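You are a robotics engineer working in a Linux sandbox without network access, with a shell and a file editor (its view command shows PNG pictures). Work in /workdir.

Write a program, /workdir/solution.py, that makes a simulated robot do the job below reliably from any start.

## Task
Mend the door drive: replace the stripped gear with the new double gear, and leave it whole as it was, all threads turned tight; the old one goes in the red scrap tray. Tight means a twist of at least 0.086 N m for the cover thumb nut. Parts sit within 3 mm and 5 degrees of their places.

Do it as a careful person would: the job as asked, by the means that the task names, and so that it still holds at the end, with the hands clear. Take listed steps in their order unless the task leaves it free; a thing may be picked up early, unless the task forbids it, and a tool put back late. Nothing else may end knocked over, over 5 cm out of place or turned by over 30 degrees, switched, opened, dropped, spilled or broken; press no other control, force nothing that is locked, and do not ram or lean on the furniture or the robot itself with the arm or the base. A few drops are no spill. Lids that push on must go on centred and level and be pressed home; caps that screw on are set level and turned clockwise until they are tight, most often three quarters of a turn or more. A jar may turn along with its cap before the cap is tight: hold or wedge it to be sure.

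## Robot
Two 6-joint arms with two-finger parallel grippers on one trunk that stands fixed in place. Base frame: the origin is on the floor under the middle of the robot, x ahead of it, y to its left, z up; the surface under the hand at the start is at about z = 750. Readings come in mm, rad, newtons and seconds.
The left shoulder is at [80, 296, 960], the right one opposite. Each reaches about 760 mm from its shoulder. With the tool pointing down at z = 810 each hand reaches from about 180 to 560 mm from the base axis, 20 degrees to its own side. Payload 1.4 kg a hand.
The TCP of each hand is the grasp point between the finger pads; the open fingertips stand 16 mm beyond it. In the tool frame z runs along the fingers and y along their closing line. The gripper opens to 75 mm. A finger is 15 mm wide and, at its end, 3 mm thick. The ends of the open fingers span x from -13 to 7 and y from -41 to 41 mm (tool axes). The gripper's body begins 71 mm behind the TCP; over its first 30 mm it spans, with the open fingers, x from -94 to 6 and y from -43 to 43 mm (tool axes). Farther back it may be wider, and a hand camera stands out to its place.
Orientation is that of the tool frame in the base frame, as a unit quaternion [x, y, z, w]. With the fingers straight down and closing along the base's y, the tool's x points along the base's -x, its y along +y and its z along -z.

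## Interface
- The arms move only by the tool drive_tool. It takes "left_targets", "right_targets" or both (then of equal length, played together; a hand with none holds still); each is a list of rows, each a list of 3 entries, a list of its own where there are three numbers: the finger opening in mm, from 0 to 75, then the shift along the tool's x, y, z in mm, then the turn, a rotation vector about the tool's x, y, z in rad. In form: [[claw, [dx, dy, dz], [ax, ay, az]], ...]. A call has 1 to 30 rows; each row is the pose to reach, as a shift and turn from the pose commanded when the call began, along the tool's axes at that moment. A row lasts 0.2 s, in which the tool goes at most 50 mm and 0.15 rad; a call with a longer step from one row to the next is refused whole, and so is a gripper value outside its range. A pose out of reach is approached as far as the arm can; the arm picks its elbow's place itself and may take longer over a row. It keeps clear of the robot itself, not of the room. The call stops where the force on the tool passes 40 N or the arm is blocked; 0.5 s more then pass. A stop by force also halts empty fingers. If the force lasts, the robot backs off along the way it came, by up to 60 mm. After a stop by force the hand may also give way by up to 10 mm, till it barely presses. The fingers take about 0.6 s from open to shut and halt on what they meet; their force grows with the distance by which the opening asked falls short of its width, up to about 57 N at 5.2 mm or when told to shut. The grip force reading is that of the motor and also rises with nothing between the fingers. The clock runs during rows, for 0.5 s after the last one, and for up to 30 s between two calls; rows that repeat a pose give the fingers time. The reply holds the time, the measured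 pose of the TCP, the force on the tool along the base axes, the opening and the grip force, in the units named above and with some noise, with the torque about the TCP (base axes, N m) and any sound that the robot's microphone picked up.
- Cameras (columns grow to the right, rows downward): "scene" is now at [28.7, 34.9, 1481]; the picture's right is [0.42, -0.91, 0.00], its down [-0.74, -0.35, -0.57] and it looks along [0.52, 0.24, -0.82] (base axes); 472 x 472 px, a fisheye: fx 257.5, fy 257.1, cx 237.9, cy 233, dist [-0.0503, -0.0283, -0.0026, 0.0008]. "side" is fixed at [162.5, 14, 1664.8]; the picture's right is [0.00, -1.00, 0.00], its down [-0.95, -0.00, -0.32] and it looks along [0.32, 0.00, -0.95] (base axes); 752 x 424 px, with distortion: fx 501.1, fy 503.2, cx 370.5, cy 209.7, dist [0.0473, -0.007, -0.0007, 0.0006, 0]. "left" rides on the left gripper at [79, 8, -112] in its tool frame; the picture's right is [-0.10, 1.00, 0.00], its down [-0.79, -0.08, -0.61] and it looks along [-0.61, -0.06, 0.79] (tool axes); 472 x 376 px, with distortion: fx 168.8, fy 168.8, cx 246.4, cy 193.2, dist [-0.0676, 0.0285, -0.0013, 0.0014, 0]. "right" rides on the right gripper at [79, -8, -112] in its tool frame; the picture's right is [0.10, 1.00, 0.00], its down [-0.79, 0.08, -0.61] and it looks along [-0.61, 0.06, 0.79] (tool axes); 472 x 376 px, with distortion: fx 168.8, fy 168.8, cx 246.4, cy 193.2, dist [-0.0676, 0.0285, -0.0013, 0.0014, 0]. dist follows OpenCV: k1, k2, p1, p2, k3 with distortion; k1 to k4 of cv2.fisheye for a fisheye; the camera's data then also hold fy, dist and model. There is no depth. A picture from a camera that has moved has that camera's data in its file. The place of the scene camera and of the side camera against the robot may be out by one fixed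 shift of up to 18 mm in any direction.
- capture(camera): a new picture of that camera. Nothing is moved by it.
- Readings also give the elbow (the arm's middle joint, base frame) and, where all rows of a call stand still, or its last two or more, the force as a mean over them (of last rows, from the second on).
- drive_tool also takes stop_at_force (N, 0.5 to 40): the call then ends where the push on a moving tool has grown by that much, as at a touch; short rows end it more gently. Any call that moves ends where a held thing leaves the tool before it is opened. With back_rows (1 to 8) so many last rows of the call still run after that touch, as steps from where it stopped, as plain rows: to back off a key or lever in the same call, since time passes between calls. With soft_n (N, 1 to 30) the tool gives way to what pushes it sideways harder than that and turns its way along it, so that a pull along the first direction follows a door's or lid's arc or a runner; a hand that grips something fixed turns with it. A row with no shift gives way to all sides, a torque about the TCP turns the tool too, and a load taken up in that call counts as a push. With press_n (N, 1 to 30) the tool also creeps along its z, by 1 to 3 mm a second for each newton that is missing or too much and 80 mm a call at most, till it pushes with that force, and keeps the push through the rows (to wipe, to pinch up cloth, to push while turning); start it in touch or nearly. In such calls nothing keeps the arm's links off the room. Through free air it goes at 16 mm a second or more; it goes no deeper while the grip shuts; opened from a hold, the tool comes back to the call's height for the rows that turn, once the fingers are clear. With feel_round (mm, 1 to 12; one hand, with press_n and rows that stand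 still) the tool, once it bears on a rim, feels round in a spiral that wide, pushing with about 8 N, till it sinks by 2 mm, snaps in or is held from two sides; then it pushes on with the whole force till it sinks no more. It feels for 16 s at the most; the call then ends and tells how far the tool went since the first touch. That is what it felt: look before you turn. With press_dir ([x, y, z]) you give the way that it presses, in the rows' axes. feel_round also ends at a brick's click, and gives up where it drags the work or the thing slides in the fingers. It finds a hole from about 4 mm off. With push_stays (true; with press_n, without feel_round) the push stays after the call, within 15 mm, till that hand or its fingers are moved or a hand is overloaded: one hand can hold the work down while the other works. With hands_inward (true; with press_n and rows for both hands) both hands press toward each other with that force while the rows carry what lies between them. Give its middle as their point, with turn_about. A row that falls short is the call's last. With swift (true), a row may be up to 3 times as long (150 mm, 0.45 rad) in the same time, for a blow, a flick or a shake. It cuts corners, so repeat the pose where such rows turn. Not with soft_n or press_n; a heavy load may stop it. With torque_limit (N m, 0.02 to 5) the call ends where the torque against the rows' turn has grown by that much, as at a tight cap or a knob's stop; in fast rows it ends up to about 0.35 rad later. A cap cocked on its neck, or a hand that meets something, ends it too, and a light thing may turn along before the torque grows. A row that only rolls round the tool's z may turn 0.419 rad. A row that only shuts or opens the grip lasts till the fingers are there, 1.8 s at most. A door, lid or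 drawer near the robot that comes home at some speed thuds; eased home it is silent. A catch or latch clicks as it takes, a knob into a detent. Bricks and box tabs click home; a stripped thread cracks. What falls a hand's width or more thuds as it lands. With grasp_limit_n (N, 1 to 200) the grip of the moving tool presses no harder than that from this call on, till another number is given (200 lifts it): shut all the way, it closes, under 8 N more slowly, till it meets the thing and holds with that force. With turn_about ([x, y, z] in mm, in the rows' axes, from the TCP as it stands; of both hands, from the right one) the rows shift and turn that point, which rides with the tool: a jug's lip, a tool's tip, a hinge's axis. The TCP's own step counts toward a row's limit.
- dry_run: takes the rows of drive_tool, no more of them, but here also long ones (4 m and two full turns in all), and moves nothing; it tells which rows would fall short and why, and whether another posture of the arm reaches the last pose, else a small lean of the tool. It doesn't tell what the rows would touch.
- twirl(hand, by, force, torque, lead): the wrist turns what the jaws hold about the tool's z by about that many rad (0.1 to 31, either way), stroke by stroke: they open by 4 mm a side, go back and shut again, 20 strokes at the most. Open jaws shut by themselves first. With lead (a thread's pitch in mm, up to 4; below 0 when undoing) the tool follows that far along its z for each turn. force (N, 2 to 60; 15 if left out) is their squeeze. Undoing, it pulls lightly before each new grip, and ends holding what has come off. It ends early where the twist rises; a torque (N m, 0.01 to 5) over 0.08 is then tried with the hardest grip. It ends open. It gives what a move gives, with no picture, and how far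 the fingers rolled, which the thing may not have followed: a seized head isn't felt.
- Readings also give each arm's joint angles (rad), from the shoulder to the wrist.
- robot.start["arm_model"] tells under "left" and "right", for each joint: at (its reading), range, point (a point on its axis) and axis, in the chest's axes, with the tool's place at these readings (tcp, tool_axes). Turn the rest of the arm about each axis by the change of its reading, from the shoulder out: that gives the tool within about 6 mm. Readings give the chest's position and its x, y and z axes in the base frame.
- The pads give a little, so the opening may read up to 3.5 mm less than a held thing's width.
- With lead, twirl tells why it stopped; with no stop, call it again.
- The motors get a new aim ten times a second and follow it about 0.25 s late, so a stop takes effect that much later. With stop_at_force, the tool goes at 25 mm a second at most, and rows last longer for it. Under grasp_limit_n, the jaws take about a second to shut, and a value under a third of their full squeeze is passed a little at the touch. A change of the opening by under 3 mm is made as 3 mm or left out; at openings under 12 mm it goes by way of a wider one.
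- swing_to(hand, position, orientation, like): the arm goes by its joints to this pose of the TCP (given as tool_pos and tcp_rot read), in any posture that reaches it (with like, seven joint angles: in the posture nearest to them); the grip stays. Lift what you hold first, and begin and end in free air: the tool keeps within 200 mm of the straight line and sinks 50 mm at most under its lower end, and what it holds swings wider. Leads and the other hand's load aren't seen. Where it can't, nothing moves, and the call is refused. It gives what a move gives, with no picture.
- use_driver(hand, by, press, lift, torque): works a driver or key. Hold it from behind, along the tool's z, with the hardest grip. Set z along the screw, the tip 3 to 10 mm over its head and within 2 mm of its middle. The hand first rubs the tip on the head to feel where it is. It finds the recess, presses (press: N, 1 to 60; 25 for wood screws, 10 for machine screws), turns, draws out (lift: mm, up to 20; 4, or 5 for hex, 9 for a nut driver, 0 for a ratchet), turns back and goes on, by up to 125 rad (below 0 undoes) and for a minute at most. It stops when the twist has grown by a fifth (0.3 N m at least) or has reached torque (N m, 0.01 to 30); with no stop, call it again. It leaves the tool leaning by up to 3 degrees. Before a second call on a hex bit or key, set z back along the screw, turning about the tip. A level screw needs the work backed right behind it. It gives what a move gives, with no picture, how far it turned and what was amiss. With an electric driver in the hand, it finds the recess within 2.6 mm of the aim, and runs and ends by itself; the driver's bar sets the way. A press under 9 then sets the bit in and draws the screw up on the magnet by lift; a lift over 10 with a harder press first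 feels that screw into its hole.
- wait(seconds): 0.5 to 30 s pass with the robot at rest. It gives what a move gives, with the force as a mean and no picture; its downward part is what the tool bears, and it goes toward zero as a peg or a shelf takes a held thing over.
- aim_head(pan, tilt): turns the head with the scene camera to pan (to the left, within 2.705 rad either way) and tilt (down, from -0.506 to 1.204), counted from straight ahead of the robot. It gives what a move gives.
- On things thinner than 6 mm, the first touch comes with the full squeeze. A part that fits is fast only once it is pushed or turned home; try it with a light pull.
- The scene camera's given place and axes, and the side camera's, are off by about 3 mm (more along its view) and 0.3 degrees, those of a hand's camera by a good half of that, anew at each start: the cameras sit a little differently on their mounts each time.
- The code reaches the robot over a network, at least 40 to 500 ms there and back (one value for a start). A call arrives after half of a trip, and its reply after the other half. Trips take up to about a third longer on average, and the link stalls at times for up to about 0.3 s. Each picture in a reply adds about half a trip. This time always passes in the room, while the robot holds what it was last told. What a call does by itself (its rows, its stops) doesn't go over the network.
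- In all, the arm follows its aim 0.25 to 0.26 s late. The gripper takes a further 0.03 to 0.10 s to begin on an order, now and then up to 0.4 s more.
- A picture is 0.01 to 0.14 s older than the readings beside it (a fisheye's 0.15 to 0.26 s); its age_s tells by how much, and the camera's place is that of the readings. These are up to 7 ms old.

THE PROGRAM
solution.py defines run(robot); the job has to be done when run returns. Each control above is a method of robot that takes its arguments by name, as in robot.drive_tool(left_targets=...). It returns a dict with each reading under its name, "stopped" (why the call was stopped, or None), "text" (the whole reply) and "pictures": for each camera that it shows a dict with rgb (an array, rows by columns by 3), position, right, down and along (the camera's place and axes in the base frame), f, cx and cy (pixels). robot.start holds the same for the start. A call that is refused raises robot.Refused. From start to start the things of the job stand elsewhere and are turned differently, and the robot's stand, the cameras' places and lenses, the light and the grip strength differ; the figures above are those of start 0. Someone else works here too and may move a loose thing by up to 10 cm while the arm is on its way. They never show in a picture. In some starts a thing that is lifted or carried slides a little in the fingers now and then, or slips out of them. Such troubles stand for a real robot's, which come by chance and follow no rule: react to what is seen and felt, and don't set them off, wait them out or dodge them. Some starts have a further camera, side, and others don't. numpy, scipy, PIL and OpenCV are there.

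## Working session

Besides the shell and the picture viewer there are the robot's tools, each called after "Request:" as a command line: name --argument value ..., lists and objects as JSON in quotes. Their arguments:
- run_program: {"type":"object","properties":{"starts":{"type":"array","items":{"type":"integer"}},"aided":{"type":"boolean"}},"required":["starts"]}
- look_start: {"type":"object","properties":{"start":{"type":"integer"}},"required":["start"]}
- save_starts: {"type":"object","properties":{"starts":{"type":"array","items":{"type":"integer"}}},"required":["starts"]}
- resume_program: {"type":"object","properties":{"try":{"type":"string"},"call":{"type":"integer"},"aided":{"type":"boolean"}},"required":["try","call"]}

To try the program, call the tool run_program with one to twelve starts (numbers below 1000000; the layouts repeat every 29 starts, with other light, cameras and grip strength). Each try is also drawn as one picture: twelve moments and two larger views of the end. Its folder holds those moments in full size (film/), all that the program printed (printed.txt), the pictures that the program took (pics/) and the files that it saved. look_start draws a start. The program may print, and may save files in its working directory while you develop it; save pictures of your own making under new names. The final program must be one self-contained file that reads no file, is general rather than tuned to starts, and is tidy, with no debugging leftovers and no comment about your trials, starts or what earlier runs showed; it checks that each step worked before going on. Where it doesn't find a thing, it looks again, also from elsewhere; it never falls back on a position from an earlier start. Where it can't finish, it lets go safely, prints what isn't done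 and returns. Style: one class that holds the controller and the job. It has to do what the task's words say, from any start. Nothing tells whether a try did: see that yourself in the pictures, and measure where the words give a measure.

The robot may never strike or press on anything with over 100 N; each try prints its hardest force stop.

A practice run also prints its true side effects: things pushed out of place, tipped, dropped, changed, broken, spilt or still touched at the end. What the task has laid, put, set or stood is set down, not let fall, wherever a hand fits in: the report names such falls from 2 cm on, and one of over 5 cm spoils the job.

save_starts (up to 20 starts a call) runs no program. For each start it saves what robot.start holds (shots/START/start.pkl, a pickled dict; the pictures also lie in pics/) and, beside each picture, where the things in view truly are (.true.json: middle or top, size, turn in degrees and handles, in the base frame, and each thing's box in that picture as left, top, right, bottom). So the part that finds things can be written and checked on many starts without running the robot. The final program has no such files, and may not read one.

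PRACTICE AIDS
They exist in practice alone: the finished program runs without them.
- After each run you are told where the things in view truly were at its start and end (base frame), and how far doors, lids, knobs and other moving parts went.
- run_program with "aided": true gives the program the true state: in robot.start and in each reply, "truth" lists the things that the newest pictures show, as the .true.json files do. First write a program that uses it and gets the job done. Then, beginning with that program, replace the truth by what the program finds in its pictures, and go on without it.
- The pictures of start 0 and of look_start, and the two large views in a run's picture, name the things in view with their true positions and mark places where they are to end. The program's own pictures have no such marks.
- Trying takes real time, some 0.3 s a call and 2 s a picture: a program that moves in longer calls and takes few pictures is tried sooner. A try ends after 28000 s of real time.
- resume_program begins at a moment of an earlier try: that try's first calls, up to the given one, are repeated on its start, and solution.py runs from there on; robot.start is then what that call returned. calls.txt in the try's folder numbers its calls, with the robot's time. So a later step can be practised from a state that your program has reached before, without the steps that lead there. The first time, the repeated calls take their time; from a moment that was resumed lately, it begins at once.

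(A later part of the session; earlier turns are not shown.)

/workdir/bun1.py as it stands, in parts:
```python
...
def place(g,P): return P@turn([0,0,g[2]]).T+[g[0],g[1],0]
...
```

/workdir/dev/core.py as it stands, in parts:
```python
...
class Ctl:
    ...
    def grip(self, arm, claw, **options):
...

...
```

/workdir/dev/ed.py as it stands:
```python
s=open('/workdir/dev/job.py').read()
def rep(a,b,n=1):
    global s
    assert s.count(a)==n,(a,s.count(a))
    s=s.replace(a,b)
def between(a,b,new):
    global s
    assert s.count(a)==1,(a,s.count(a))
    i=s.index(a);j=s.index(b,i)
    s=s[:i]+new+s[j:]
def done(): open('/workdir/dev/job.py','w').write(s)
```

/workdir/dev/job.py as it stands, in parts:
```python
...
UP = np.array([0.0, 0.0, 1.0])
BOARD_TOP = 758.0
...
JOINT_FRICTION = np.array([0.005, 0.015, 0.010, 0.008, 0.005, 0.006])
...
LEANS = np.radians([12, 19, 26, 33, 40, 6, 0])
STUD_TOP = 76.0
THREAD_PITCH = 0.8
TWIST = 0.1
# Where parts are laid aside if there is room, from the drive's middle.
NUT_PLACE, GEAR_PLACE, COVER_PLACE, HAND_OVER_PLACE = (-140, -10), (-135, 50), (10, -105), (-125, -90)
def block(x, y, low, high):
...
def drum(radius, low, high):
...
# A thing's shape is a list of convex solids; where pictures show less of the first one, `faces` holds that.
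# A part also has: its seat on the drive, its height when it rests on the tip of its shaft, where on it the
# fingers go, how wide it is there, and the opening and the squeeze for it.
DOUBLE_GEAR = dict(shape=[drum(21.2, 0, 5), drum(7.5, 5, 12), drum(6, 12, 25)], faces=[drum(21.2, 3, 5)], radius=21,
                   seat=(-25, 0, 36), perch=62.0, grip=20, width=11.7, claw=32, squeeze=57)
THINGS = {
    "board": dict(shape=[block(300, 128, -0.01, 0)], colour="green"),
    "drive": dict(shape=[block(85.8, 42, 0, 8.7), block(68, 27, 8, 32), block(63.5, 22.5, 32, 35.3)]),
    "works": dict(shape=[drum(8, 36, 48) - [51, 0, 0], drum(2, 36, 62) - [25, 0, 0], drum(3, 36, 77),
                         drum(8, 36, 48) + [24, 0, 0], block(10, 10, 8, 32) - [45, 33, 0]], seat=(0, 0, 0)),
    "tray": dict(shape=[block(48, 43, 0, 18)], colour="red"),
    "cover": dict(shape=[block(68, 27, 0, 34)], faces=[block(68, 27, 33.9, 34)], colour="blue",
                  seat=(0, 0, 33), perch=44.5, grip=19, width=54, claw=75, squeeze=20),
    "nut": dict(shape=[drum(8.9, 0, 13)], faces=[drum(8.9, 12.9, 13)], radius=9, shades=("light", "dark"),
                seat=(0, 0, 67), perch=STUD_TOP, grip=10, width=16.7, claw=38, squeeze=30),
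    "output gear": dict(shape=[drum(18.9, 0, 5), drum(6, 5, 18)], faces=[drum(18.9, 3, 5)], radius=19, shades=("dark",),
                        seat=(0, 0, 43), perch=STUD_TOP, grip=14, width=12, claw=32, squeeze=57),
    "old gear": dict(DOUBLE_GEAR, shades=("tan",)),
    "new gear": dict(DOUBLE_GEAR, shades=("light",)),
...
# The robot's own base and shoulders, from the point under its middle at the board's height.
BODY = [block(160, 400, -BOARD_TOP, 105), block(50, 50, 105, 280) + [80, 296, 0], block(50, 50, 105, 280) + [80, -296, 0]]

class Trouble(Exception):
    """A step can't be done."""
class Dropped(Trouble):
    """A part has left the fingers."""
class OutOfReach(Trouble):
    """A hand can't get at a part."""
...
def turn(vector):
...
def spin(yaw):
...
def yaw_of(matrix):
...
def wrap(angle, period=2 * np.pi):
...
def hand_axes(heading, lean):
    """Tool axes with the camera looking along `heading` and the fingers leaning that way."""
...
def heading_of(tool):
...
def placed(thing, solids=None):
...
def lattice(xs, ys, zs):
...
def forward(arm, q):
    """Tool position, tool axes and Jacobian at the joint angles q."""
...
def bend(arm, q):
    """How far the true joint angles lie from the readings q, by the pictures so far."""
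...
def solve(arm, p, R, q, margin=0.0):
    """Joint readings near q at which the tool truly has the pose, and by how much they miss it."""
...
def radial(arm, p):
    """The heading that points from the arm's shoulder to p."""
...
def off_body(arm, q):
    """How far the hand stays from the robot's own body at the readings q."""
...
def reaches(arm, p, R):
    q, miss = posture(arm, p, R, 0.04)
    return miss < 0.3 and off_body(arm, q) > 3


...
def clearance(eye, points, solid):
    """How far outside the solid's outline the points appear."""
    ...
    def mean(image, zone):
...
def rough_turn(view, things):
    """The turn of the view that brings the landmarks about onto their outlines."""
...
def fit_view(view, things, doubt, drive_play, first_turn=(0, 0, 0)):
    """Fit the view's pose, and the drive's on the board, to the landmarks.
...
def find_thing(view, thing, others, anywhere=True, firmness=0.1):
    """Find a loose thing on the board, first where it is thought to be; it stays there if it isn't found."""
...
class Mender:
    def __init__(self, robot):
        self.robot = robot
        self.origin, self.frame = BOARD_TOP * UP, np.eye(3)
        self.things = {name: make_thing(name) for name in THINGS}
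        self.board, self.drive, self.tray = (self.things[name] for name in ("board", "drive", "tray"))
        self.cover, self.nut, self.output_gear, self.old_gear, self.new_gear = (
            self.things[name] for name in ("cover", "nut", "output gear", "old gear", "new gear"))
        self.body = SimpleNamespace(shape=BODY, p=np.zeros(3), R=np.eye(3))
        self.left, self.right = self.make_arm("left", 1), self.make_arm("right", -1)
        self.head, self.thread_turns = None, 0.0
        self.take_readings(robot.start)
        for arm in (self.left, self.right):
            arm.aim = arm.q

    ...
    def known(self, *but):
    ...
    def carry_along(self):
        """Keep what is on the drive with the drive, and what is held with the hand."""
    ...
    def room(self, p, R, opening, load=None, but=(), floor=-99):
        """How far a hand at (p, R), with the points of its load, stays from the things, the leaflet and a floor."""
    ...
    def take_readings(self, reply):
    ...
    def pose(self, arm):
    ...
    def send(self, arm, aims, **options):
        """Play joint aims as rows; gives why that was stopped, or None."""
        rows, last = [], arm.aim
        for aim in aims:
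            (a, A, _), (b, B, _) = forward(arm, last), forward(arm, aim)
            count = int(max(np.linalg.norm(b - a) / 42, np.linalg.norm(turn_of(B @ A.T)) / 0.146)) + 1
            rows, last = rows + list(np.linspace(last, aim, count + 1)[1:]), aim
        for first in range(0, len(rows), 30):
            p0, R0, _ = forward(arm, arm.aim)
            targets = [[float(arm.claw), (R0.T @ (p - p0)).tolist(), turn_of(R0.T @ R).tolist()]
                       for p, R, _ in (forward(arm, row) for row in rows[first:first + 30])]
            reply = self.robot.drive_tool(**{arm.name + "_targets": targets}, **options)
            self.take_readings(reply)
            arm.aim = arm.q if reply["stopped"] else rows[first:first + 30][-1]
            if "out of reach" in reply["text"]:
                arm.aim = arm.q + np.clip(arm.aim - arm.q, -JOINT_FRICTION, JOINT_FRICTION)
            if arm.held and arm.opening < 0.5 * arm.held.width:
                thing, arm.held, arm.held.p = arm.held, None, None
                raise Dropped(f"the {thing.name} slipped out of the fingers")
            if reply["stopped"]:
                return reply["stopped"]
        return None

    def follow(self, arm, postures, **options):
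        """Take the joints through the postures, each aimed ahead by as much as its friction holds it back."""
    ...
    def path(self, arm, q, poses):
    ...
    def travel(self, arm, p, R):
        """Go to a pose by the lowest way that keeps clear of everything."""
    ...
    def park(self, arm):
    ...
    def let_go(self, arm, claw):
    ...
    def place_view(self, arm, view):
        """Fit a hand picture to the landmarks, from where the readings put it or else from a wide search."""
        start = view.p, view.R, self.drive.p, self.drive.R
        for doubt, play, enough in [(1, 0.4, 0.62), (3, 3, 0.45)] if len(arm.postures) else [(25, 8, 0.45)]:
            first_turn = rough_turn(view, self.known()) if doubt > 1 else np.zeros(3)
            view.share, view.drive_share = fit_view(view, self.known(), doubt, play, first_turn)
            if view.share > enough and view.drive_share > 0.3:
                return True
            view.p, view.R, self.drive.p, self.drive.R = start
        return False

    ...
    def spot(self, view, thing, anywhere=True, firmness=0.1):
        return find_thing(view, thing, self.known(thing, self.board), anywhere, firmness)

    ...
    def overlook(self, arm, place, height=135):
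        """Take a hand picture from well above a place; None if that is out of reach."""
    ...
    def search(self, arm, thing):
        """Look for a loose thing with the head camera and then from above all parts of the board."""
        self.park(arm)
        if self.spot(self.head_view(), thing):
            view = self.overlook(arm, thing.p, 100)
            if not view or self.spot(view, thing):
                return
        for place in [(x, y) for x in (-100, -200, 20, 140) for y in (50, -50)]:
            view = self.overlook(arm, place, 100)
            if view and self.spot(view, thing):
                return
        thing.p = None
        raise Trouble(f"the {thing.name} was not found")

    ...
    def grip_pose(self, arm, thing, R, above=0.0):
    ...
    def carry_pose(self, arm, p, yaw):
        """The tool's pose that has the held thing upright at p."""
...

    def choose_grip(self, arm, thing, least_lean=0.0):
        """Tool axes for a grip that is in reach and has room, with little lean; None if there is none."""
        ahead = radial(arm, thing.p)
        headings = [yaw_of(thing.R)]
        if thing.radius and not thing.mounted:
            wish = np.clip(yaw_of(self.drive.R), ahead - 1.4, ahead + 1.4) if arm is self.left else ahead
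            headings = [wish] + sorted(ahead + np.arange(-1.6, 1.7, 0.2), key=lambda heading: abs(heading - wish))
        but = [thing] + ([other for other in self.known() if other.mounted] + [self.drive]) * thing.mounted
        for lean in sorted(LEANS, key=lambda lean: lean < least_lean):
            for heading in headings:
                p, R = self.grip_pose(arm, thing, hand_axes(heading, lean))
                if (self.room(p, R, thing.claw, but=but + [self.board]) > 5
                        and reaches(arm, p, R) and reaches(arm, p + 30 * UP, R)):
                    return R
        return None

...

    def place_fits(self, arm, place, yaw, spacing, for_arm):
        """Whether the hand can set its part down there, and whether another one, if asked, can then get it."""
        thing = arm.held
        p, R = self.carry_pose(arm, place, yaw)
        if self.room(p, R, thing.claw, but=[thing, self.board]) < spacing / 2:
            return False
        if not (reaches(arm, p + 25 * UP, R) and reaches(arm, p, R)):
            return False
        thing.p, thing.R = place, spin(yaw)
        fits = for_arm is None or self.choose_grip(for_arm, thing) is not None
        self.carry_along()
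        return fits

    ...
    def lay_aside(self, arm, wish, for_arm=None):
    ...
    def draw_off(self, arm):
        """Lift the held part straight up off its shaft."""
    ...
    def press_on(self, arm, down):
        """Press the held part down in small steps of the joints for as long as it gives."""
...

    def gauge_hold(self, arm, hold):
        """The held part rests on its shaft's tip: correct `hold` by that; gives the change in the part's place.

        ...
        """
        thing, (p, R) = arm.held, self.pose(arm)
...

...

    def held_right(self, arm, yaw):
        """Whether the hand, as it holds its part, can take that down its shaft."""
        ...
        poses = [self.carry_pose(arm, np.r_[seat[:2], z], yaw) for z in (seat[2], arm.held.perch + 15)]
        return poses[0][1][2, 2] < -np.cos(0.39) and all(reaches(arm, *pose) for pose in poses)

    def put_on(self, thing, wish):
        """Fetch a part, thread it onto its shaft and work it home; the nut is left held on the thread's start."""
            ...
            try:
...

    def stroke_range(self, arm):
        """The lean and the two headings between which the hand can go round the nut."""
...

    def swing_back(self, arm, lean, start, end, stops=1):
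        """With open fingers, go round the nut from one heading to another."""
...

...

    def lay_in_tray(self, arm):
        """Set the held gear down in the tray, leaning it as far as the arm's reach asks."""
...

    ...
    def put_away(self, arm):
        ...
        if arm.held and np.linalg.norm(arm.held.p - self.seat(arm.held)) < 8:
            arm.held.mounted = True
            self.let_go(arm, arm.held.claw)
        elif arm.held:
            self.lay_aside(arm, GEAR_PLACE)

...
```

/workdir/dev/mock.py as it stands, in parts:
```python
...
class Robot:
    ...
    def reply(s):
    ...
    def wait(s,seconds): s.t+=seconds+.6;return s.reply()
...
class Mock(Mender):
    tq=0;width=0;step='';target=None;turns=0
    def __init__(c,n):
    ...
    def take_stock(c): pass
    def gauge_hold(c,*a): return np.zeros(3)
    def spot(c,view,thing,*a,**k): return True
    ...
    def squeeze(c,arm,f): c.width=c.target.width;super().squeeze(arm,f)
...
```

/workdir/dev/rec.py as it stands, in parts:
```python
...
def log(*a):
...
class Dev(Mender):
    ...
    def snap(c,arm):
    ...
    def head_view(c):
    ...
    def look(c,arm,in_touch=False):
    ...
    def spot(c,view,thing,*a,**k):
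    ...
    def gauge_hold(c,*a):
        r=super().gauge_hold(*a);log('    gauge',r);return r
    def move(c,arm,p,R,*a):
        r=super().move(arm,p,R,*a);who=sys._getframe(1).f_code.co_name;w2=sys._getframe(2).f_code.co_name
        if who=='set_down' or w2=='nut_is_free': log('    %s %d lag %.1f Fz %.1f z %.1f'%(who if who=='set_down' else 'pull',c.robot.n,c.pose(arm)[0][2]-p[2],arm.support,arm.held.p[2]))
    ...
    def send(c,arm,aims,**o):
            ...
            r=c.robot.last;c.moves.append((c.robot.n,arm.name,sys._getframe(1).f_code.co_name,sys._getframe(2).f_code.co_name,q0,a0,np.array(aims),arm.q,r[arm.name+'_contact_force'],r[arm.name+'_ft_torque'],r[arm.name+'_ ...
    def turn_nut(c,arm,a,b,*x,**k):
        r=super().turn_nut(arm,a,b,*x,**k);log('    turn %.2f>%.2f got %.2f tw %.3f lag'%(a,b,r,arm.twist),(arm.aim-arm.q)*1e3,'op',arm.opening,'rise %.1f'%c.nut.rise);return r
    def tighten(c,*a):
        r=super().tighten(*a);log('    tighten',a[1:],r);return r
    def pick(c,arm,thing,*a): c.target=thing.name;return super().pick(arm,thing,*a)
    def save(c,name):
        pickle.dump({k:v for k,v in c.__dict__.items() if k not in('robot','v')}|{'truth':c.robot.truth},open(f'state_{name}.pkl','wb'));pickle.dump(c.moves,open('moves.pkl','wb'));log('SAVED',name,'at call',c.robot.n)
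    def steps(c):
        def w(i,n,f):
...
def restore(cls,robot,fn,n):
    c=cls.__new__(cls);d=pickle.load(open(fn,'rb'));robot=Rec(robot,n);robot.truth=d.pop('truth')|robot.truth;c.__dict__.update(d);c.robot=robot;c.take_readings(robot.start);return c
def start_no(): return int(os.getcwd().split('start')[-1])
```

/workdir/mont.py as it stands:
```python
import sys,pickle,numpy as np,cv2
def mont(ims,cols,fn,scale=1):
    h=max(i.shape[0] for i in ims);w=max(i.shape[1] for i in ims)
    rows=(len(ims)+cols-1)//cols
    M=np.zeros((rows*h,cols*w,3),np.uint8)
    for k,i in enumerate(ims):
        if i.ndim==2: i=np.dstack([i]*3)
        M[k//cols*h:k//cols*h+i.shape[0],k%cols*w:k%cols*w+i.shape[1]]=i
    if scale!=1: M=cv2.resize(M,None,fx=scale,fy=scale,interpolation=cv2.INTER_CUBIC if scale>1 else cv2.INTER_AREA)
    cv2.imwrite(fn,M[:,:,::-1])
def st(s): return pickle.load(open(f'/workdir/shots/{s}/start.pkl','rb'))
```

```bash
cd /workdir/dev; cat > e1.py <<'E'
from ed import *
rep('''# A part also has: its seat on the drive, its height when it rests on the tip of its shaft, where on it the
# fingers go, how wide it is there, and the opening and the squeeze for it.
DOUBLE_GEAR = dict(shape=[drum(21.2, 0, 5), drum(7.5, 5, 12), drum(6, 12, 25)], faces=[drum(21.2, 3, 5)], radius=21,
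                   seat=(-25, 0, 36), perch=62.0, grip=20, width=11.7, claw=32, squeeze=57)''',
'''# A part also has: its seat on the drive, its height when it rests on the tip of its shaft, how far it sinks at
# least once it is on the shaft, where on it the fingers go, how wide it is there, and the opening and the squeeze.
DOUBLE_GEAR = dict(shape=[drum(21.2, 0, 5), drum(7.5, 5, 12), drum(6, 12, 25)], faces=[drum(21.5, 1.8, 5)], radius=21,
                   seat=(-25, 0, 36), perch=62.0, sink=3.5, grip=20, width=11.7, claw=32, squeeze=57)''')
rep("seat=(0, 0, 33), perch=44.5, grip=19, width=54, claw=75, squeeze=20),","seat=(0, 0, 33), perch=46.0, sink=4, grip=19, width=54, claw=75, squeeze=26),")
rep("seat=(0, 0, 67), perch=STUD_TOP, grip=10,","seat=(0, 0, 67), perch=STUD_TOP, sink=2.5, grip=10,")
rep("seat=(0, 0, 43), perch=STUD_TOP, grip=14,","seat=(0, 0, 43), perch=STUD_TOP, sink=3.5, grip=14,")
rep('''"old gear": dict(DOUBLE_GEAR, shades=("tan",)),''','''"old gear": dict(DOUBLE_GEAR, faces=[drum(21.2, 3, 5)], shades=("tan",)),''')
rep("THREAD_PITCH = 0.8\n","THREAD_PITCH, THREAD_LENGTH = 0.8, 4.5\n")
rep("BODY = [block(160, 400, -BOARD_TOP, 105), block(50, 50, 105, 280) + [80, 296, 0], block(50, 50, 105, 280) + [80, -296, 0]]",
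    "BODY = [block(160, 400, 0, 105)] + [block(50, 50, 105, 280) + [80, y, 0] for y in (-296, 296)]")
rep("return miss < 0.3 and off_body(arm, q) > 3","return miss < 0.3 and off_body(arm, q) > 8")
rep("self.body = SimpleNamespace(shape=BODY,",'self.body = SimpleNamespace(name="robot", shape=BODY,')
rep('''            if arm.held and arm.opening < 0.5 * arm.held.width:
                thing, arm.held, arm.held.p = arm.held, None, None
                raise Dropped(f"the {thing.name} slipped out of the fingers")
            if reply["stopped"]:
                return reply["stopped"]
        return None
''','''            if arm.held and (arm.opening < 0.5 * arm.held.width or "left the tool" in reply["text"]):
                self.lose(arm)
            if reply["stopped"]:
                return reply["stopped"]
        return None

    def lose(self, arm):
        """The held thing has left the fingers: from over its shaft it has gone down that, else it is anywhere."""
        thing = arm.held
        thing.mounted = np.linalg.norm((thing.p - self.seat(thing))[:2]) < 7
        thing.p = None
        self.let_go(arm, thing.claw)
        raise Dropped(f"the {thing.name} slipped out of the fingers")
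''')
rep('''            first_turn = rough_turn(view, self.known()) if doubt > 1 else np.zeros(3)
            view.share, view.drive_share = fit_view(view, self.known(), doubt, play, first_turn)''',
'''            first_turn = rough_turn(view, things) if doubt > 1 else np.zeros(3)
            view.share, view.drive_share = fit_view(view, things, doubt, play, first_turn)''')
rep('''        start = view.p, view.R, self.drive.p, self.drive.R
        for doubt''','''        start, things = (view.p, view.R, self.drive.p, self.drive.R), self.known() + [self.body]
        for doubt''')
rep("return find_thing(view, thing, self.known(thing, self.board), anywhere, firmness)","return find_thing(view, thing, self.known(thing, self.board) + [self.body], anywhere, firmness)")

between("    def choose_grip(self","    def place_fits(self",'''    def hidden(self, arm, thing, R):
        """Whether the robot's own base hides a thing from the hand that comes to grip it."""
        eye = self.grip_pose(arm, thing, R)[0] + R @ arm.eye
        return clearance(eye, np.concatenate(placed(thing)), placed(self.body)[0]).min() < 5

    def choose_grip(self, arm, thing, least_lean=0.0, blind=False):
        """Tool axes for a grip that is in reach and in sight and has room, with little lean; None if there is none."""
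        ahead = radial(arm, thing.p)
        headings = [yaw_of(thing.R)]
        if thing.radius and not thing.mounted:
            wish = np.clip(yaw_of(self.drive.R), ahead - 1.4, ahead + 1.4) if arm is self.left else ahead
            headings = [wish] + sorted(ahead + np.arange(-1.6, 1.7, 0.2), key=lambda heading: abs(heading - wish))
        but = [thing] + ([other for other in self.known() if other.mounted] + [self.drive]) * thing.mounted
        for lean in sorted(LEANS, key=lambda lean: lean < least_lean):
            for heading in headings:
                p, R = self.grip_pose(arm, thing, hand_axes(heading, lean))
                if (self.room(p, R, thing.claw, but=but + [self.board]) > 5 and (blind or not self.hidden(arm, thing, R))
                        and reaches(arm, p, R) and reaches(arm, p + 30 * UP, R)):
                    return R
        return None

    def close_in(self, arm, thing, R):
        """Bring the open fingers round a thing in stages, with a look at each; False if it isn't there."""
        top = max(STUD_TOP * thing.mounted, np.concatenate(placed(thing))[:, 2].max())
        first, hidden = top + 22 - thing.p[2] - thing.grip, self.hidden(arm, thing, R)
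        arm.claw = thing.claw
        self.travel(arm, *self.grip_pose(arm, thing, R, first))
        for stage, above in enumerate((11, 0, 0, 0)):
            before = thing.p
            if thing.mounted or hidden:
                seen = self.look(arm).placed or stage > 0 or hidden
            elif stage:
                seen = self.spot(self.snap(arm), thing, anywhere=False) or stage > 1
            else:
                seen = self.spot(self.look(arm), thing)
                thing.p = thing.p if seen else None
            if not seen or np.linalg.norm((thing.p - before)[:2]) > 20:
                if stage:
                    self.rise(arm, first)
                return False
            if not thing.radius:
                R = spin(wrap(yaw_of(thing.R) - heading_of(R), np.pi)) @ R
            p = self.grip_pose(arm, thing, R, above)[0]
            if not above and np.linalg.norm(p - self.pose(arm)[0]) < 2.8:
                break
            self.move(arm, p, R, 6.0)
        return True

    def centre_line(self, arm, thing):
        """A gripped part is on its shaft: learn from that where, in the pictures, the fingers' middle lies."""
        p, R = self.pose(arm)
        if abs(wrap(heading_of(R) - yaw_of(self.drive.R))) < 0.5 or thing is self.nut:
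            shaft = np.r_[self.seat(thing)[:2], thing.p[2] + thing.grip]
            arm.grasp[1] += 0.5 * (R[:, 1] @ (shaft - p) - arm.grasp[1])

    def grasp(self, arm, thing):
        """Shut the fingers on a thing and measure how they hold it; False if they don't."""
        self.squeeze(arm, thing.squeeze)
        if abs(arm.opening - thing.width) > 2.5:
            self.let_go(arm, thing.claw)
            return False

        def between_fingers():
            thing.p = thing.p - R[:, 1] * [1, 1, 0] * (R[:, 1] @ (thing.p + thing.grip * UP - p - R @ arm.grasp))

        if thing.mounted and self.look(arm, in_touch=True).placed:
            self.centre_line(arm, thing)
        p, R = self.pose(arm)
        if not thing.mounted:
            between_fingers()
            thing.R = spin(heading_of(R))
            self.spot(self.snap(arm), thing, anywhere=False, firmness=0.3)
            between_fingers()
        axes = turn(np.cross(UP, -R[2, 1] * R[:, 1])) @ spin(heading_of(R))
        arm.held, arm.hold, thing.mounted = thing, (R.T @ (thing.p - p), R.T @ axes), False
        return True

    def pick(self, arm, thing, least_lean=0.0, blind=False):
        """Grip a thing where it lies; one that is on the drive is also drawn off its shaft."""
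        misses = 0
        for _ in range(7):
            if thing.p is None or blind:
                self.search(arm, thing)
            R, mounted = self.choose_grip(arm, thing, least_lean, blind), thing.mounted
            if R is None:
                raise OutOfReach(f"the {arm.name} hand can't get at the {thing.name}")
            if not self.close_in(arm, thing, R):
                continue
            if self.grasp(arm, thing):
                return self.draw_off(arm) if mounted else None
            self.rise(arm, 35)
            misses += 1
            if misses == 3:
                thing.mounted, thing.p = False, None
        raise Trouble(f"the {thing.name} could not be gripped")

    def fetch(self, arm, thing, least_lean=0.0):
        """Pick a thing; where the hand can't see it or can't get at it, it is first brought to a better place."""
        try:
            self.pick(arm, thing, least_lean)
        except OutOfReach:
            helper = arm
            if self.choose_grip(arm, thing, blind=True) is None:
                helper = self.right if arm is self.left else self.left
                self.park(arm)
            self.pick(helper, thing, blind=True)
            self.lay_aside(helper, HAND_OVER_PLACE, arm)
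            if helper is not arm:
                self.park(helper)
            self.pick(arm, thing, least_lean)

''')

between("    def gauge_hold(self","    def held_right(self",'''    def gauge_hold(self, arm, share=1.0):
        """The held part rests on its shaft's tip: correct the hold by that; gives the change in the part's place.

        Whether the picture misled or the part has slid, one that hangs lower also hangs farther from the camera.
        """
        thing, (p, R) = arm.held, self.pose(arm)
        ray = thing.p + thing.faces[0][:, 2].max() * UP - p - R @ arm.eye
        shift = share * (thing.perch - thing.p[2]) * (UP + 0.75 * (share == 1) * ray * [1, 1, 0] / ray[2])
        arm.hold = arm.hold[0] + R.T @ shift, arm.hold[1]
        self.carry_along()
        return shift

    def thread_on(self, arm, yaw):
        """Get the held part's bore over its shaft: set it on the tip, see where it landed, hop and try again.

        It is first set down beside the bore, which tells how it hangs in the fingers. After that each hop goes to
        the likeliest place of the bore that is left.
        """
        thing, best, chance = arm.held, np.array([-1.0, 3.3]), None
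        for above, go in ((24, self.travel), (10, self.move)):
            go(arm, *self.carry_pose(arm, np.r_[self.seat(thing)[:2] + best / 2, thing.perch + above], yaw))
            self.look(arm)
        offsets = lattice(*[np.arange(-5, 5.01, 0.1)] * 2, [0]).reshape(101, 101, 3)[..., :2]
        shaft = self.seat(thing)[:2]
        on_tip = solve(arm, *self.carry_pose(arm, np.r_[shaft, thing.perch], yaw), arm.q)[0]
        per_mm = np.linalg.inv(forward(arm, on_tip + bend(arm, on_tip))[2])[:, :3]
        down = -per_mm[:, 2]
        lead = JOINT_FRICTION * np.r_[1, np.sign(down[1:4]), 0, 0]
        trim = spin(radial(arm, thing.p))[:2, :2] @ [-1.2, -2]
        for attempt in range(28):
            q = on_tip + per_mm[:, :2] @ (self.seat(thing)[:2] - shaft + best + trim)
            up, land = q - lead - 7 * down - [0.008, 0, 0, 0, 0, 0], q + lead + 5 * down
            half = np.r_[land[0], (up[1:] + land[1:]) / 2]
            self.send(arm, [half, up, up, half, land])
            if chance is None or thing.p[2] < thing.perch - 0.8:
                self.press_on(arm, down)
            self.look(arm, in_touch=True)
            depth, miss = thing.perch - thing.p[2], (thing.p - self.seat(thing))[:2]
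            trim += (best - miss) * max(0.45, 1 / (1 + 0.5 * attempt))
            if np.abs(trim).max() > 9 or chance is not None and depth < -2.5:
                break
            if chance is None and miss[1] < 2.2:
                continue
            if chance is None:
                shift = self.gauge_hold(arm)
                on_tip = on_tip - per_mm @ shift
                away = np.linalg.norm(offsets / [np.hypot(0.75, 0.3 * shift[2]), 0.75], axis=-1)
                chance = np.exp(-0.5 * away ** 2) + 0.1 * np.exp(-0.5 * (away / 2.3) ** 2)
            elif depth > thing.sink:
                return np.linalg.norm(miss) < 6
            else:
                chance *= 1 - 0.85 * np.exp(-(np.linalg.norm(offsets - miss, axis=-1) / 0.7) ** 4)
                if depth < 1:
                    on_tip = on_tip - per_mm @ self.gauge_hold(arm, 0.3)
            best = offsets[np.unravel_index(cv2.GaussianBlur(chance, (0, 0), 5).argmax(), chance.shape)]
        self.rise(arm, 20)
        return False

    def centre_hold(self, arm):
        """The held part is on its shaft: correct by that where it sits in the hand."""
        miss = (arm.held.p - self.seat(arm.held)) * [1, 1, 0]
        arm.hold = arm.hold[0] - self.pose(arm)[1].T @ miss, arm.hold[1]
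        self.carry_along()
        self.centre_line(arm, arm.held)

    def work_home(self, arm, yaw):
        """Lower the held part along its shaft and work it to and fro until it drops onto its seat."""
        thing = arm.held
        play, twist, slack = (2.5, 0.07, 3) if thing.radius else (4, 0.015, 2)
        wiggles = [np.array(wiggle) * [play, play, twist] for wiggle in (
            (0, 0, 0), (0, 0, 2), (0, 0, -2), (1, 0, 0), (0, 1, 1), (-1, 0, 3), (0, -1, -1), (0, 0, -3), (0, 0, 0))]
        last = np.zeros(3)
        for wiggle in [last] * int(thing.p[2] > thing.seat[2] + 14) + wiggles:
            start, end = thing.p[2], max(thing.p[2] - 20, thing.seat[2] - 4)
            count = int(max((start - end) / 4, np.abs((wiggle - last) / [2, 2, 0.02]).max())) + 1
            poses = [self.carry_pose(arm, np.r_[self.seat(thing)[:2] + [x, y], z], yaw + turned)
                     for (x, y, turned), z in zip(np.linspace(last, wiggle, count + 1)[1:],
                                                  np.linspace(start, end, count + 1)[1:])]
            self.follow(arm, self.path(arm, arm.q, poses))
            self.look(arm, in_touch=True)
            if thing.p[2] < thing.seat[2] + slack:
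                return True
            last = wiggle
        return False

    def take_off(self, thing, wish, for_arm=None):
        for _ in range(4):
            try:
                self.fetch(self.left, thing)
                return self.lay_aside(self.left, wish, for_arm)
            except Dropped as trouble:
                print(trouble)
        raise Trouble(f"the {thing.name} could not be taken off")

''')

between("    def put_on(self","    def stroke_range(self",'''    def leave(self, arm):
        """Let go of the held part where it is, on the drive."""
        arm.held.mounted = True
        self.let_go(arm, arm.held.claw)

    def put_on(self, thing, wish):
        """Fetch a part, thread it onto its shaft and work it home; the nut is left on the start of its thread."""
        arm = self.left
        for _ in range(7):
            try:
                self.fetch(arm, thing)
                yaw = yaw_of(self.drive.R)
                if self.held_right(arm, yaw) and self.thread_on(arm, yaw):
                    if thing is self.nut:
                        return self.leave(arm)
                    if thing.radius:
                        self.centre_hold(arm)
                    if self.work_home(arm, yaw):
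                        self.leave(arm)
                        return self.rise(arm, STUD_TOP + 22 - thing.p[2] - thing.grip)
                    self.draw_off(arm)
                self.lay_aside(arm, wish, arm)
            except Dropped as trouble:
                print(trouble)
        raise Trouble(f"the {thing.name} could not be fitted")

    def heading(self, arm):
        p, R = self.pose(arm)
        return radial(arm, p) + wrap(heading_of(R) - radial(arm, p))

''')

between("    def swing_back(self","    def lay_in_tray(self",'''    def swing(self, arm, lean, end):
        """With open fingers, go round the nut to another heading."""
        start = self.heading(arm)
        headings = np.linspace(start, end, int(abs(end - start) / 0.14) + 2)[1:]
        self.follow(arm, self.path(arm, arm.q, [self.grip_pose(arm, self.nut, hand_axes(h, lean)) for h in headings]))
        self.look(arm)

    def grip_nut(self, arm, lean, heading):
        self.swing(arm, lean, heading)
        for _ in range(3):
            for _ in range(2):
                p, R = self.grip_pose(arm, self.nut, hand_axes(heading, lean))
                if np.linalg.norm(p - self.pose(arm)[0]) > 2.8:
                    self.move(arm, p, R)
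                    self.look(arm)
            if self.grasp(arm, self.nut):
                return
            self.look(arm)
        raise Trouble("the nut could not be gripped")

    def turn_nut(self, arm, end, push=0.0, step=0.14, **options):
        """Turn the held nut to another heading, following its thread; gives why that was stopped, or None."""
        nut, start = self.nut, self.heading(arm)
        headings = np.linspace(start, end, int(abs(end - start) / step) + 2)[1:]
        heights = nut.rise - push + THREAD_PITCH * (headings - start) / (2 * np.pi)
        poses = [self.carry_pose(arm, self.seat(nut) + z * UP, h) for z, h in zip(heights, headings)]
        try:
            return self.follow(arm, self.path(arm, arm.q, poses), **options)
        finally:
            turns = (self.heading(arm) - start) / (2 * np.pi)
            self.turns += turns
            nut.rise = np.clip(nut.rise + THREAD_PITCH * turns, 0, THREAD_LENGTH)

    def nut_is_free(self, arm):
        """Pull lightly at the held nut; if it doesn't come, it is left on its thread."""
        p, R = self.pose(arm)
        self.rise(arm, 10)
        if self.pose(arm)[0][2] > p[2] + 2.5:
            self.rise(arm, 10)
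            if self.pose(arm)[0][2] > p[2] + 6.5:
                return True
            self.move(arm, p - 3 * UP, R)
        return False

    def unscrew_nut(self):
        arm, nut = self.left, self.nut
        views = (self.overlook(arm, self.drive.p - offset) for offset in ([60, 0, 0], [110, 40, 0], [20, 40, 0]))
        if not any(view and view.placed for view in views):
            raise Trouble("the hand camera doesn't find the drive")
        lean, first, last = self.stroke_range(arm)
        heading = np.clip(0, first, last)
        if not any(self.close_in(arm, nut, hand_axes(heading, lean)) for _ in range(2)):
            raise Trouble("the hand camera doesn't find the nut")
        for share in (0.5, 1):
            self.swing(arm, lean, heading + share * (last - heading))
        while nut.mounted:
            if self.turns > 12:
                raise Trouble("the nut doesn't come off")
            self.grip_nut(arm, lean, first)
            try:
                self.turn_nut(arm, last)
                if self.nut_is_free(arm):
                    self.draw_off(arm)
                    self.lay_aside(arm, NUT_PLACE)
                else:
                    self.leave(arm)
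            except Dropped as trouble:
                print(trouble)
        if nut.p is None:
            self.search(arm, nut)

    def tighten(self, arm, friction):
        """Turn on in small steps with the hardest grip; gives the twist that stays."""
        twists = [0.0]
        for _ in range(4):
            self.turn_nut(arm, self.heading(arm) - 0.08, push=1, step=0.03, grasp_limit_n=57)
            readings = [arm.twist]
            for _ in range(3):
                self.take_readings(self.robot.wait(seconds=0.5))
                readings.append(arm.twist)
            twists.append(np.mean(readings) - friction)
            if min(twists[-2:]) > TWIST or twists[-1] > 1.5 * TWIST:
                return twists[-1]
        return min(twists[-2:])

    def screw_nut_on(self):
        arm, nut = self.left, self.nut
        nut.rise = THREAD_LENGTH
        self.put_on(nut, NUT_PLACE)
        lean, last, first = self.stroke_range(arm)
        undone, twist, frictions = self.turns, 0.0, [0.06]
        while twist < TWIST:
            if self.turns < -8:
                raise Trouble("the nut doesn't get tight")
            self.grip_nut(arm, lean, first)
            try:
                stopped = self.turn_nut(arm, last + 0.3, push=3, torque_limit=TWIST)
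                if stopped or arm.twist > np.median(frictions) + 0.07:
                    twist = self.tighten(arm, np.median(frictions))
                else:
                    frictions.append(arm.twist)
                self.leave(arm)
            except Dropped as trouble:
                print(trouble)
                if not nut.mounted:
                    raise
        print(f"The nut took {undone - self.turns:.1f} turns, against {undone:.1f} to undo it, and {twist:.2f} N m.")
        self.rise(arm, 35)
        if self.turns > 1.5:
            raise Trouble("the nut jams before it is down")

''')
rep("self.head, self.thread_turns = None, 0.0","self.head, self.turns = None, 0.0")
rep('''            arm.held.mounted = True
            self.let_go(arm, arm.held.claw)
        elif arm.held:''','''            self.leave(arm)
        elif arm.held:''')
rep('''        if self.spot(self.head_view(), thing):
            view = self.overlook(arm, thing.p, 100)
            if not view or self.spot(view, thing):
                return
''','''        if self.spot(self.head_view(), thing):
            view = self.overlook(arm, thing.p, 100)
            if not view or self.spot(view, thing):
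                return
''')
done()
E
python e1.py; python - <<'E'
s=open('/workdir/dev/rec.py').read()
a=s.index("    def turn_nut(c");b=s.index("    def tighten")
s=s[:a]+'''    def turn_nut(c,arm,b,*x,**k):
        a=c.heading(arm);r=super().turn_nut(arm,b,*x,**k);log('    turn %.2f>%.2f got %.2f tw %.3f lag'%(a,b,c.heading(arm),arm.twist),(arm.aim-arm.q)*1e3,'op',arm.opening,'rise %.1f turns %.2f'%(c.nut.rise,c.turns));return r
'''+s[b:]
s=s.replace("r=super().gauge_hold(*a);log('    gauge',r);return r","r=super().gauge_hold(*a)\n        if len(a)<2: log('    gauge',r)\n        return r")
s=s.replace("def pick(c,arm,thing,*a): c.target=thing.name;return super().pick(arm,thing,*a)","def pick(c,arm,thing,*a,**k): c.target=thing.name;return super().pick(arm,thing,*a,**k)")
s=s.replace("c.take_readings(robot.start);return c","""c.body.name='robot';c.body.shape=BODY;c.turns=d.get('turns',d.get('thread_turns'))
    for n,t in c.things.items(): vars(t).update(THINGS[n])
    c.take_readings(robot.start);return c""")
open('/workdir/dev/rec.py','w').write(s)
s=open('/workdir/dev/mock.py').read()
a=s.index("    def turn_nut(c");b=s.index("    def steps(c)")
s=s[:a]+'''    def turn_nut(c,arm,b,*x,**k):
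        if c.step.startswith('screw') and c.turns<0: c.tq=.25
        return super().turn_nut(arm,b,*x,**k)
    def rise(c,arm,by):
        if by==10 and c.turns<6: by=0.01
        return super().rise(arm,by)
    def nut_is_free(c,arm): return c.turns>6
'''+s[b:]
s=s.replace("def gauge_hold(c,*a): return np.zeros(3)","def gauge_hold(c,*a): return np.zeros(3)").replace("target=None;turns=0","target=None")
open('/workdir/dev/mock.py','w').write(s)
E
python mock.py 17 20 0 16 2>&1 | cut -c1-420
```

```text
17 t 769 calls 278 cpu 13 new [-176.1  -24.7] nut h-0.0 l12 @-131,33 cov h-0.0 l12 @8,-79 out h-0.0 l12 @129,-57 old h-0.0 l12 @-129,75 new h0.4 l0 @-139,-35 new h-1.6 l33 @121,85 new h-0.0 l12 out h-0.0 l12 cov h-0.0 l12 nut h-1.0 l12 old h1.9 l19 @202,52
    room {('take off the nut', 'old gear'): 4.1, ('take off the cover', 'old gear'): 5.2, ('take out the outpu', 'old gear'): 0.0, ('fit the output gea', 'new gear'): 0.7, ('screw the nut tigh', 'old gear'): 4.0, ('put the stripped g', 'tray'): 0.0}
20 t 742 calls 266 cpu 11 new [-195.2  -11.3] nut h-0.0 l12 @-131,33 cov h-0.0 l12 @8,-79 out h-0.0 l12 @129,-57 old h-0.0 l12 @-129,75 new h0.7 l0 @-139,-35 new h-1.6 l19 out h-0.0 l12 cov h-0.0 l12 nut h-1.0 l12 old h1.9 l19 @202,52
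    room {('take off the nut', 'old gear'): 4.1, ('take off the cover', 'old gear'): 5.2, ('take out the outpu', 'old gear'): 0.0, ('fit the output gea', 'new gear'): 0.8, ('screw the nut tigh', 'old gear'): 4.1, ('put the stripped g', 'tray'): 0.0}
0 t 710 calls 255 cpu 8 new [-200.8   84.9] nut h-0.0 l12 @-141,23 cov h-0.0 l12 @8,-79 out h-0.0 l12 @-211,13 old h-0.0 l12 @-129,-65 new h-0.0 l12 out h-0.2 l12 cov h-0.0 l12 nut h-0.0 l12 old h1.8 l19 @202,53
    room {('take off the nut', 'old gear'): 3.0, ('take off the cover', 'old gear'): 3.7, ('take out the outpu', 'old gear'): 3.4, ('fit the output gea', 'new gear'): 0.0, ('put the stripped g', 'tray'): 0.0}
16 t 734 calls 265 cpu 8 new [  2. 117.] nut h-0.0 l12 @-141,23 cov h-0.0 l12 @8,-79 out h-0.0 l12 @-141,83 old h-0.0 l12 @131,-65 new h0.4 l26 @-219,75 new h0.2 l12 out h0.0 l12 cov h-0.0 l12 nut h0.0 l12 old h2.2 l19 @209,53
    room {('take off the nut', 'old gear'): 1.9, ('take out the outpu', 'old gear'): 0.0, ('fit the output gea', 'new gear'): 0.0, ('put the stripped g', 'tray'): 0.0}
```

```bash
cd /workdir/dev; cat > e2.py <<'E'
from ed import *
rep('''        fits = for_arm is None or self.choose_grip(for_arm, thing) is not None
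        self.carry_along()
        return fits''','''        grip = self.choose_grip(for_arm, thing) if for_arm else R
        self.carry_along()
        return grip is not None and (for_arm is not self.left or grip[2, 2] < -np.cos(MOST_LEAN))''')
rep("STUD_TOP = 76.0\n","MOST_LEAN = 0.39\nSTUD_TOP = 76.0\n")
rep("poses[0][1][2, 2] < -np.cos(0.39)","poses[0][1][2, 2] < -np.cos(MOST_LEAN)")
done()
E
python e2.py; python mock.py 17 20 2>&1 | cut -c1-420 | grep -v room; grep SAVED ../runs/017_start8/log.txt ../runs/017_start4/log.txt | grep 'SAVED 7'; cat > ../solution.py <<'E'
import sys;sys.path.insert(0,'/workdir/dev')
from rec import *
def run(robot):
    c=restore(Dev,robot,'/workdir/runs/017_start8/state_7.pkl',244);c.first=8;c.run()
E
sed -n 240,247p ../runs/017_start8/calls.txt
```

```text
17 t 747 calls 268 cpu 11 new [-176.1  -24.7] nut h-0.0 l12 @-131,33 cov h-0.0 l12 @8,-79 out h-0.0 l12 @129,-57 old h-0.0 l12 @-129,75 new h0.4 l0 @-199,45 new h-0.8 l12 out h-0.0 l12 cov h-0.0 l12 nut h-1.0 l12 old h1.9 l19 @202,52
20 t 745 calls 267 cpu 12 new [-195.2  -11.3] nut h-0.0 l12 @-131,33 cov h-0.0 l12 @8,-79 out h-0.0 l12 @129,-57 old h-0.0 l12 @-129,75 new h0.7 l0 @-199,45 new h-0.8 l12 out h-0.0 l12 cov h-0.0 l12 nut h-1.0 l12 old h1.9 l19 @202,52
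../runs/017_start8/log.txt:SAVED 7 at call 244
../runs/017_start4/log.txt:SAVED 7 at call 308
240 457.6 s capture
241 459.6 s drive_tool
242 459.9 s capture
243 461.3 s drive_tool
244 464.1 s drive_tool
245 467.8 s drive_tool
246 468.1 s capture
247 470.0 s drive_tool
```

Request:
resume_program --try "017_start8" --call 244 --aided true

```text
start 8: the program ran to its end; ended at 810 s after 135 calls; force stops 0; side effects: none; picture: runs/018_start8/film.png
truly, at the start (base frame, mm): double gear middle [271.0, 195.0, 770.0], turned 149.0 degrees; drive cover middle [371.0, 74.0, 808.0], turned -45.0 degrees; cover thumb nut middle [371.0, 74.0, 831.0], turned -45.0 degrees; red scrap tray top [539.0, -48.0, 762.0], turned -45.0 degrees; drive leaflet middle [544.0, 219.0, 886.0], turned -45.0 degrees; door drive middle [371.0, 74.0, 796.0], turned -45.0 degrees; drive board middle [350.0, 53.0, 754.0], turned -45.0 degrees; scrap tray middle [539.0, -48.0, 767.0], turned -45.0 degrees; polish tin lid middle [279.0, 499.0, 766.0], turned -45.0 degrees; polish tin middle [279.0, 499.0, 759.0], turned -45.0 degrees; console screw bag middle [487.0, 469.0, 755.0]; craft mat middle [636.0, 283.0, 751.0], turned -45.0 degrees; lamp tester middle [151.0, 533.0, 764.0], turned -45.0 degrees; tweezer leg middle [478.0, 567.0, 756.0], turned to -0.0 degrees (shut 0.0, open 2.0); screwdriver middle [547.0, 489.0, 762.0], turned -6.0 degrees; tweezers middle [489.0, 577.0, 751.0], turned 42.0 degrees
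truly, at the end (base frame, mm): double gear middle [351.0, 93.0, 806.0], turned 154.0 degrees; drive cover middle [370.0, 76.0, 808.0], turned -45.0 degrees; cover thumb nut middle [369.0, 76.0, 831.0], turned -152.0 degrees; stripped gear middle [537.0, -51.0, 774.0], turned -53.0 degrees; red scrap tray top [539.0, -48.0, 762.0], turned -45.0 degrees; polish tin lid middle [279.0, 499.0, 766.0], turned -45.0 degrees; polish tin middle [279.0, 499.0, 759.0], turned -45.0 degrees; lamp tester middle [151.0, 533.0, 764.0], turned -45.0 degrees; battery lid middle [130.0, 545.0, 773.0], turned to -0.0 degrees (shut 0.0, open 115.0); drive leaflet middle [544.0, 219.0, 886.0], turned -45.0 degrees; model bonnet middle [32.0, 605.0, 754.0], turned -45.0 degrees; door drive middle [369.0, 76.0, 796.0], turned -45.0 degrees; turntable plate middle [283.0, 686.0, 780.0], turned to 0.0 degrees (shut 0.0, open 360.0); turntable middle [273.0, 677.0, 763.0], turned -45.0 degrees; drive board middle [350.0, 53.0, 754.0], turned -45.0 degrees; rechargeable cell middle [115.0, 698.0, 757.0], turned -45.0 degrees
truly, parts that move: tweezer leg turns from 0 (shut) to 2 (open) degrees: -0 at the start, -0 to -0 on the way, -0 at the end; turntable plate turns from 0 (shut) to 360 (open) degrees: 0 at the start, 0 to 0 on the way, 0 at the end; bit case lid turns from 0 (shut) to 125 (open) degrees: -0 at the start, -0 to -0 on the way, -0 at the end; battery lid turns from 0 (shut) to 115 (open) degrees: -0 at the start, -0 to -0 on the way, -0 at the end
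The nut took 6.1 turns, against 6.0 to undo it, and 0.13 N m.
Done: screw the nut tight.
Done: put the stripped gear in the tray.
```

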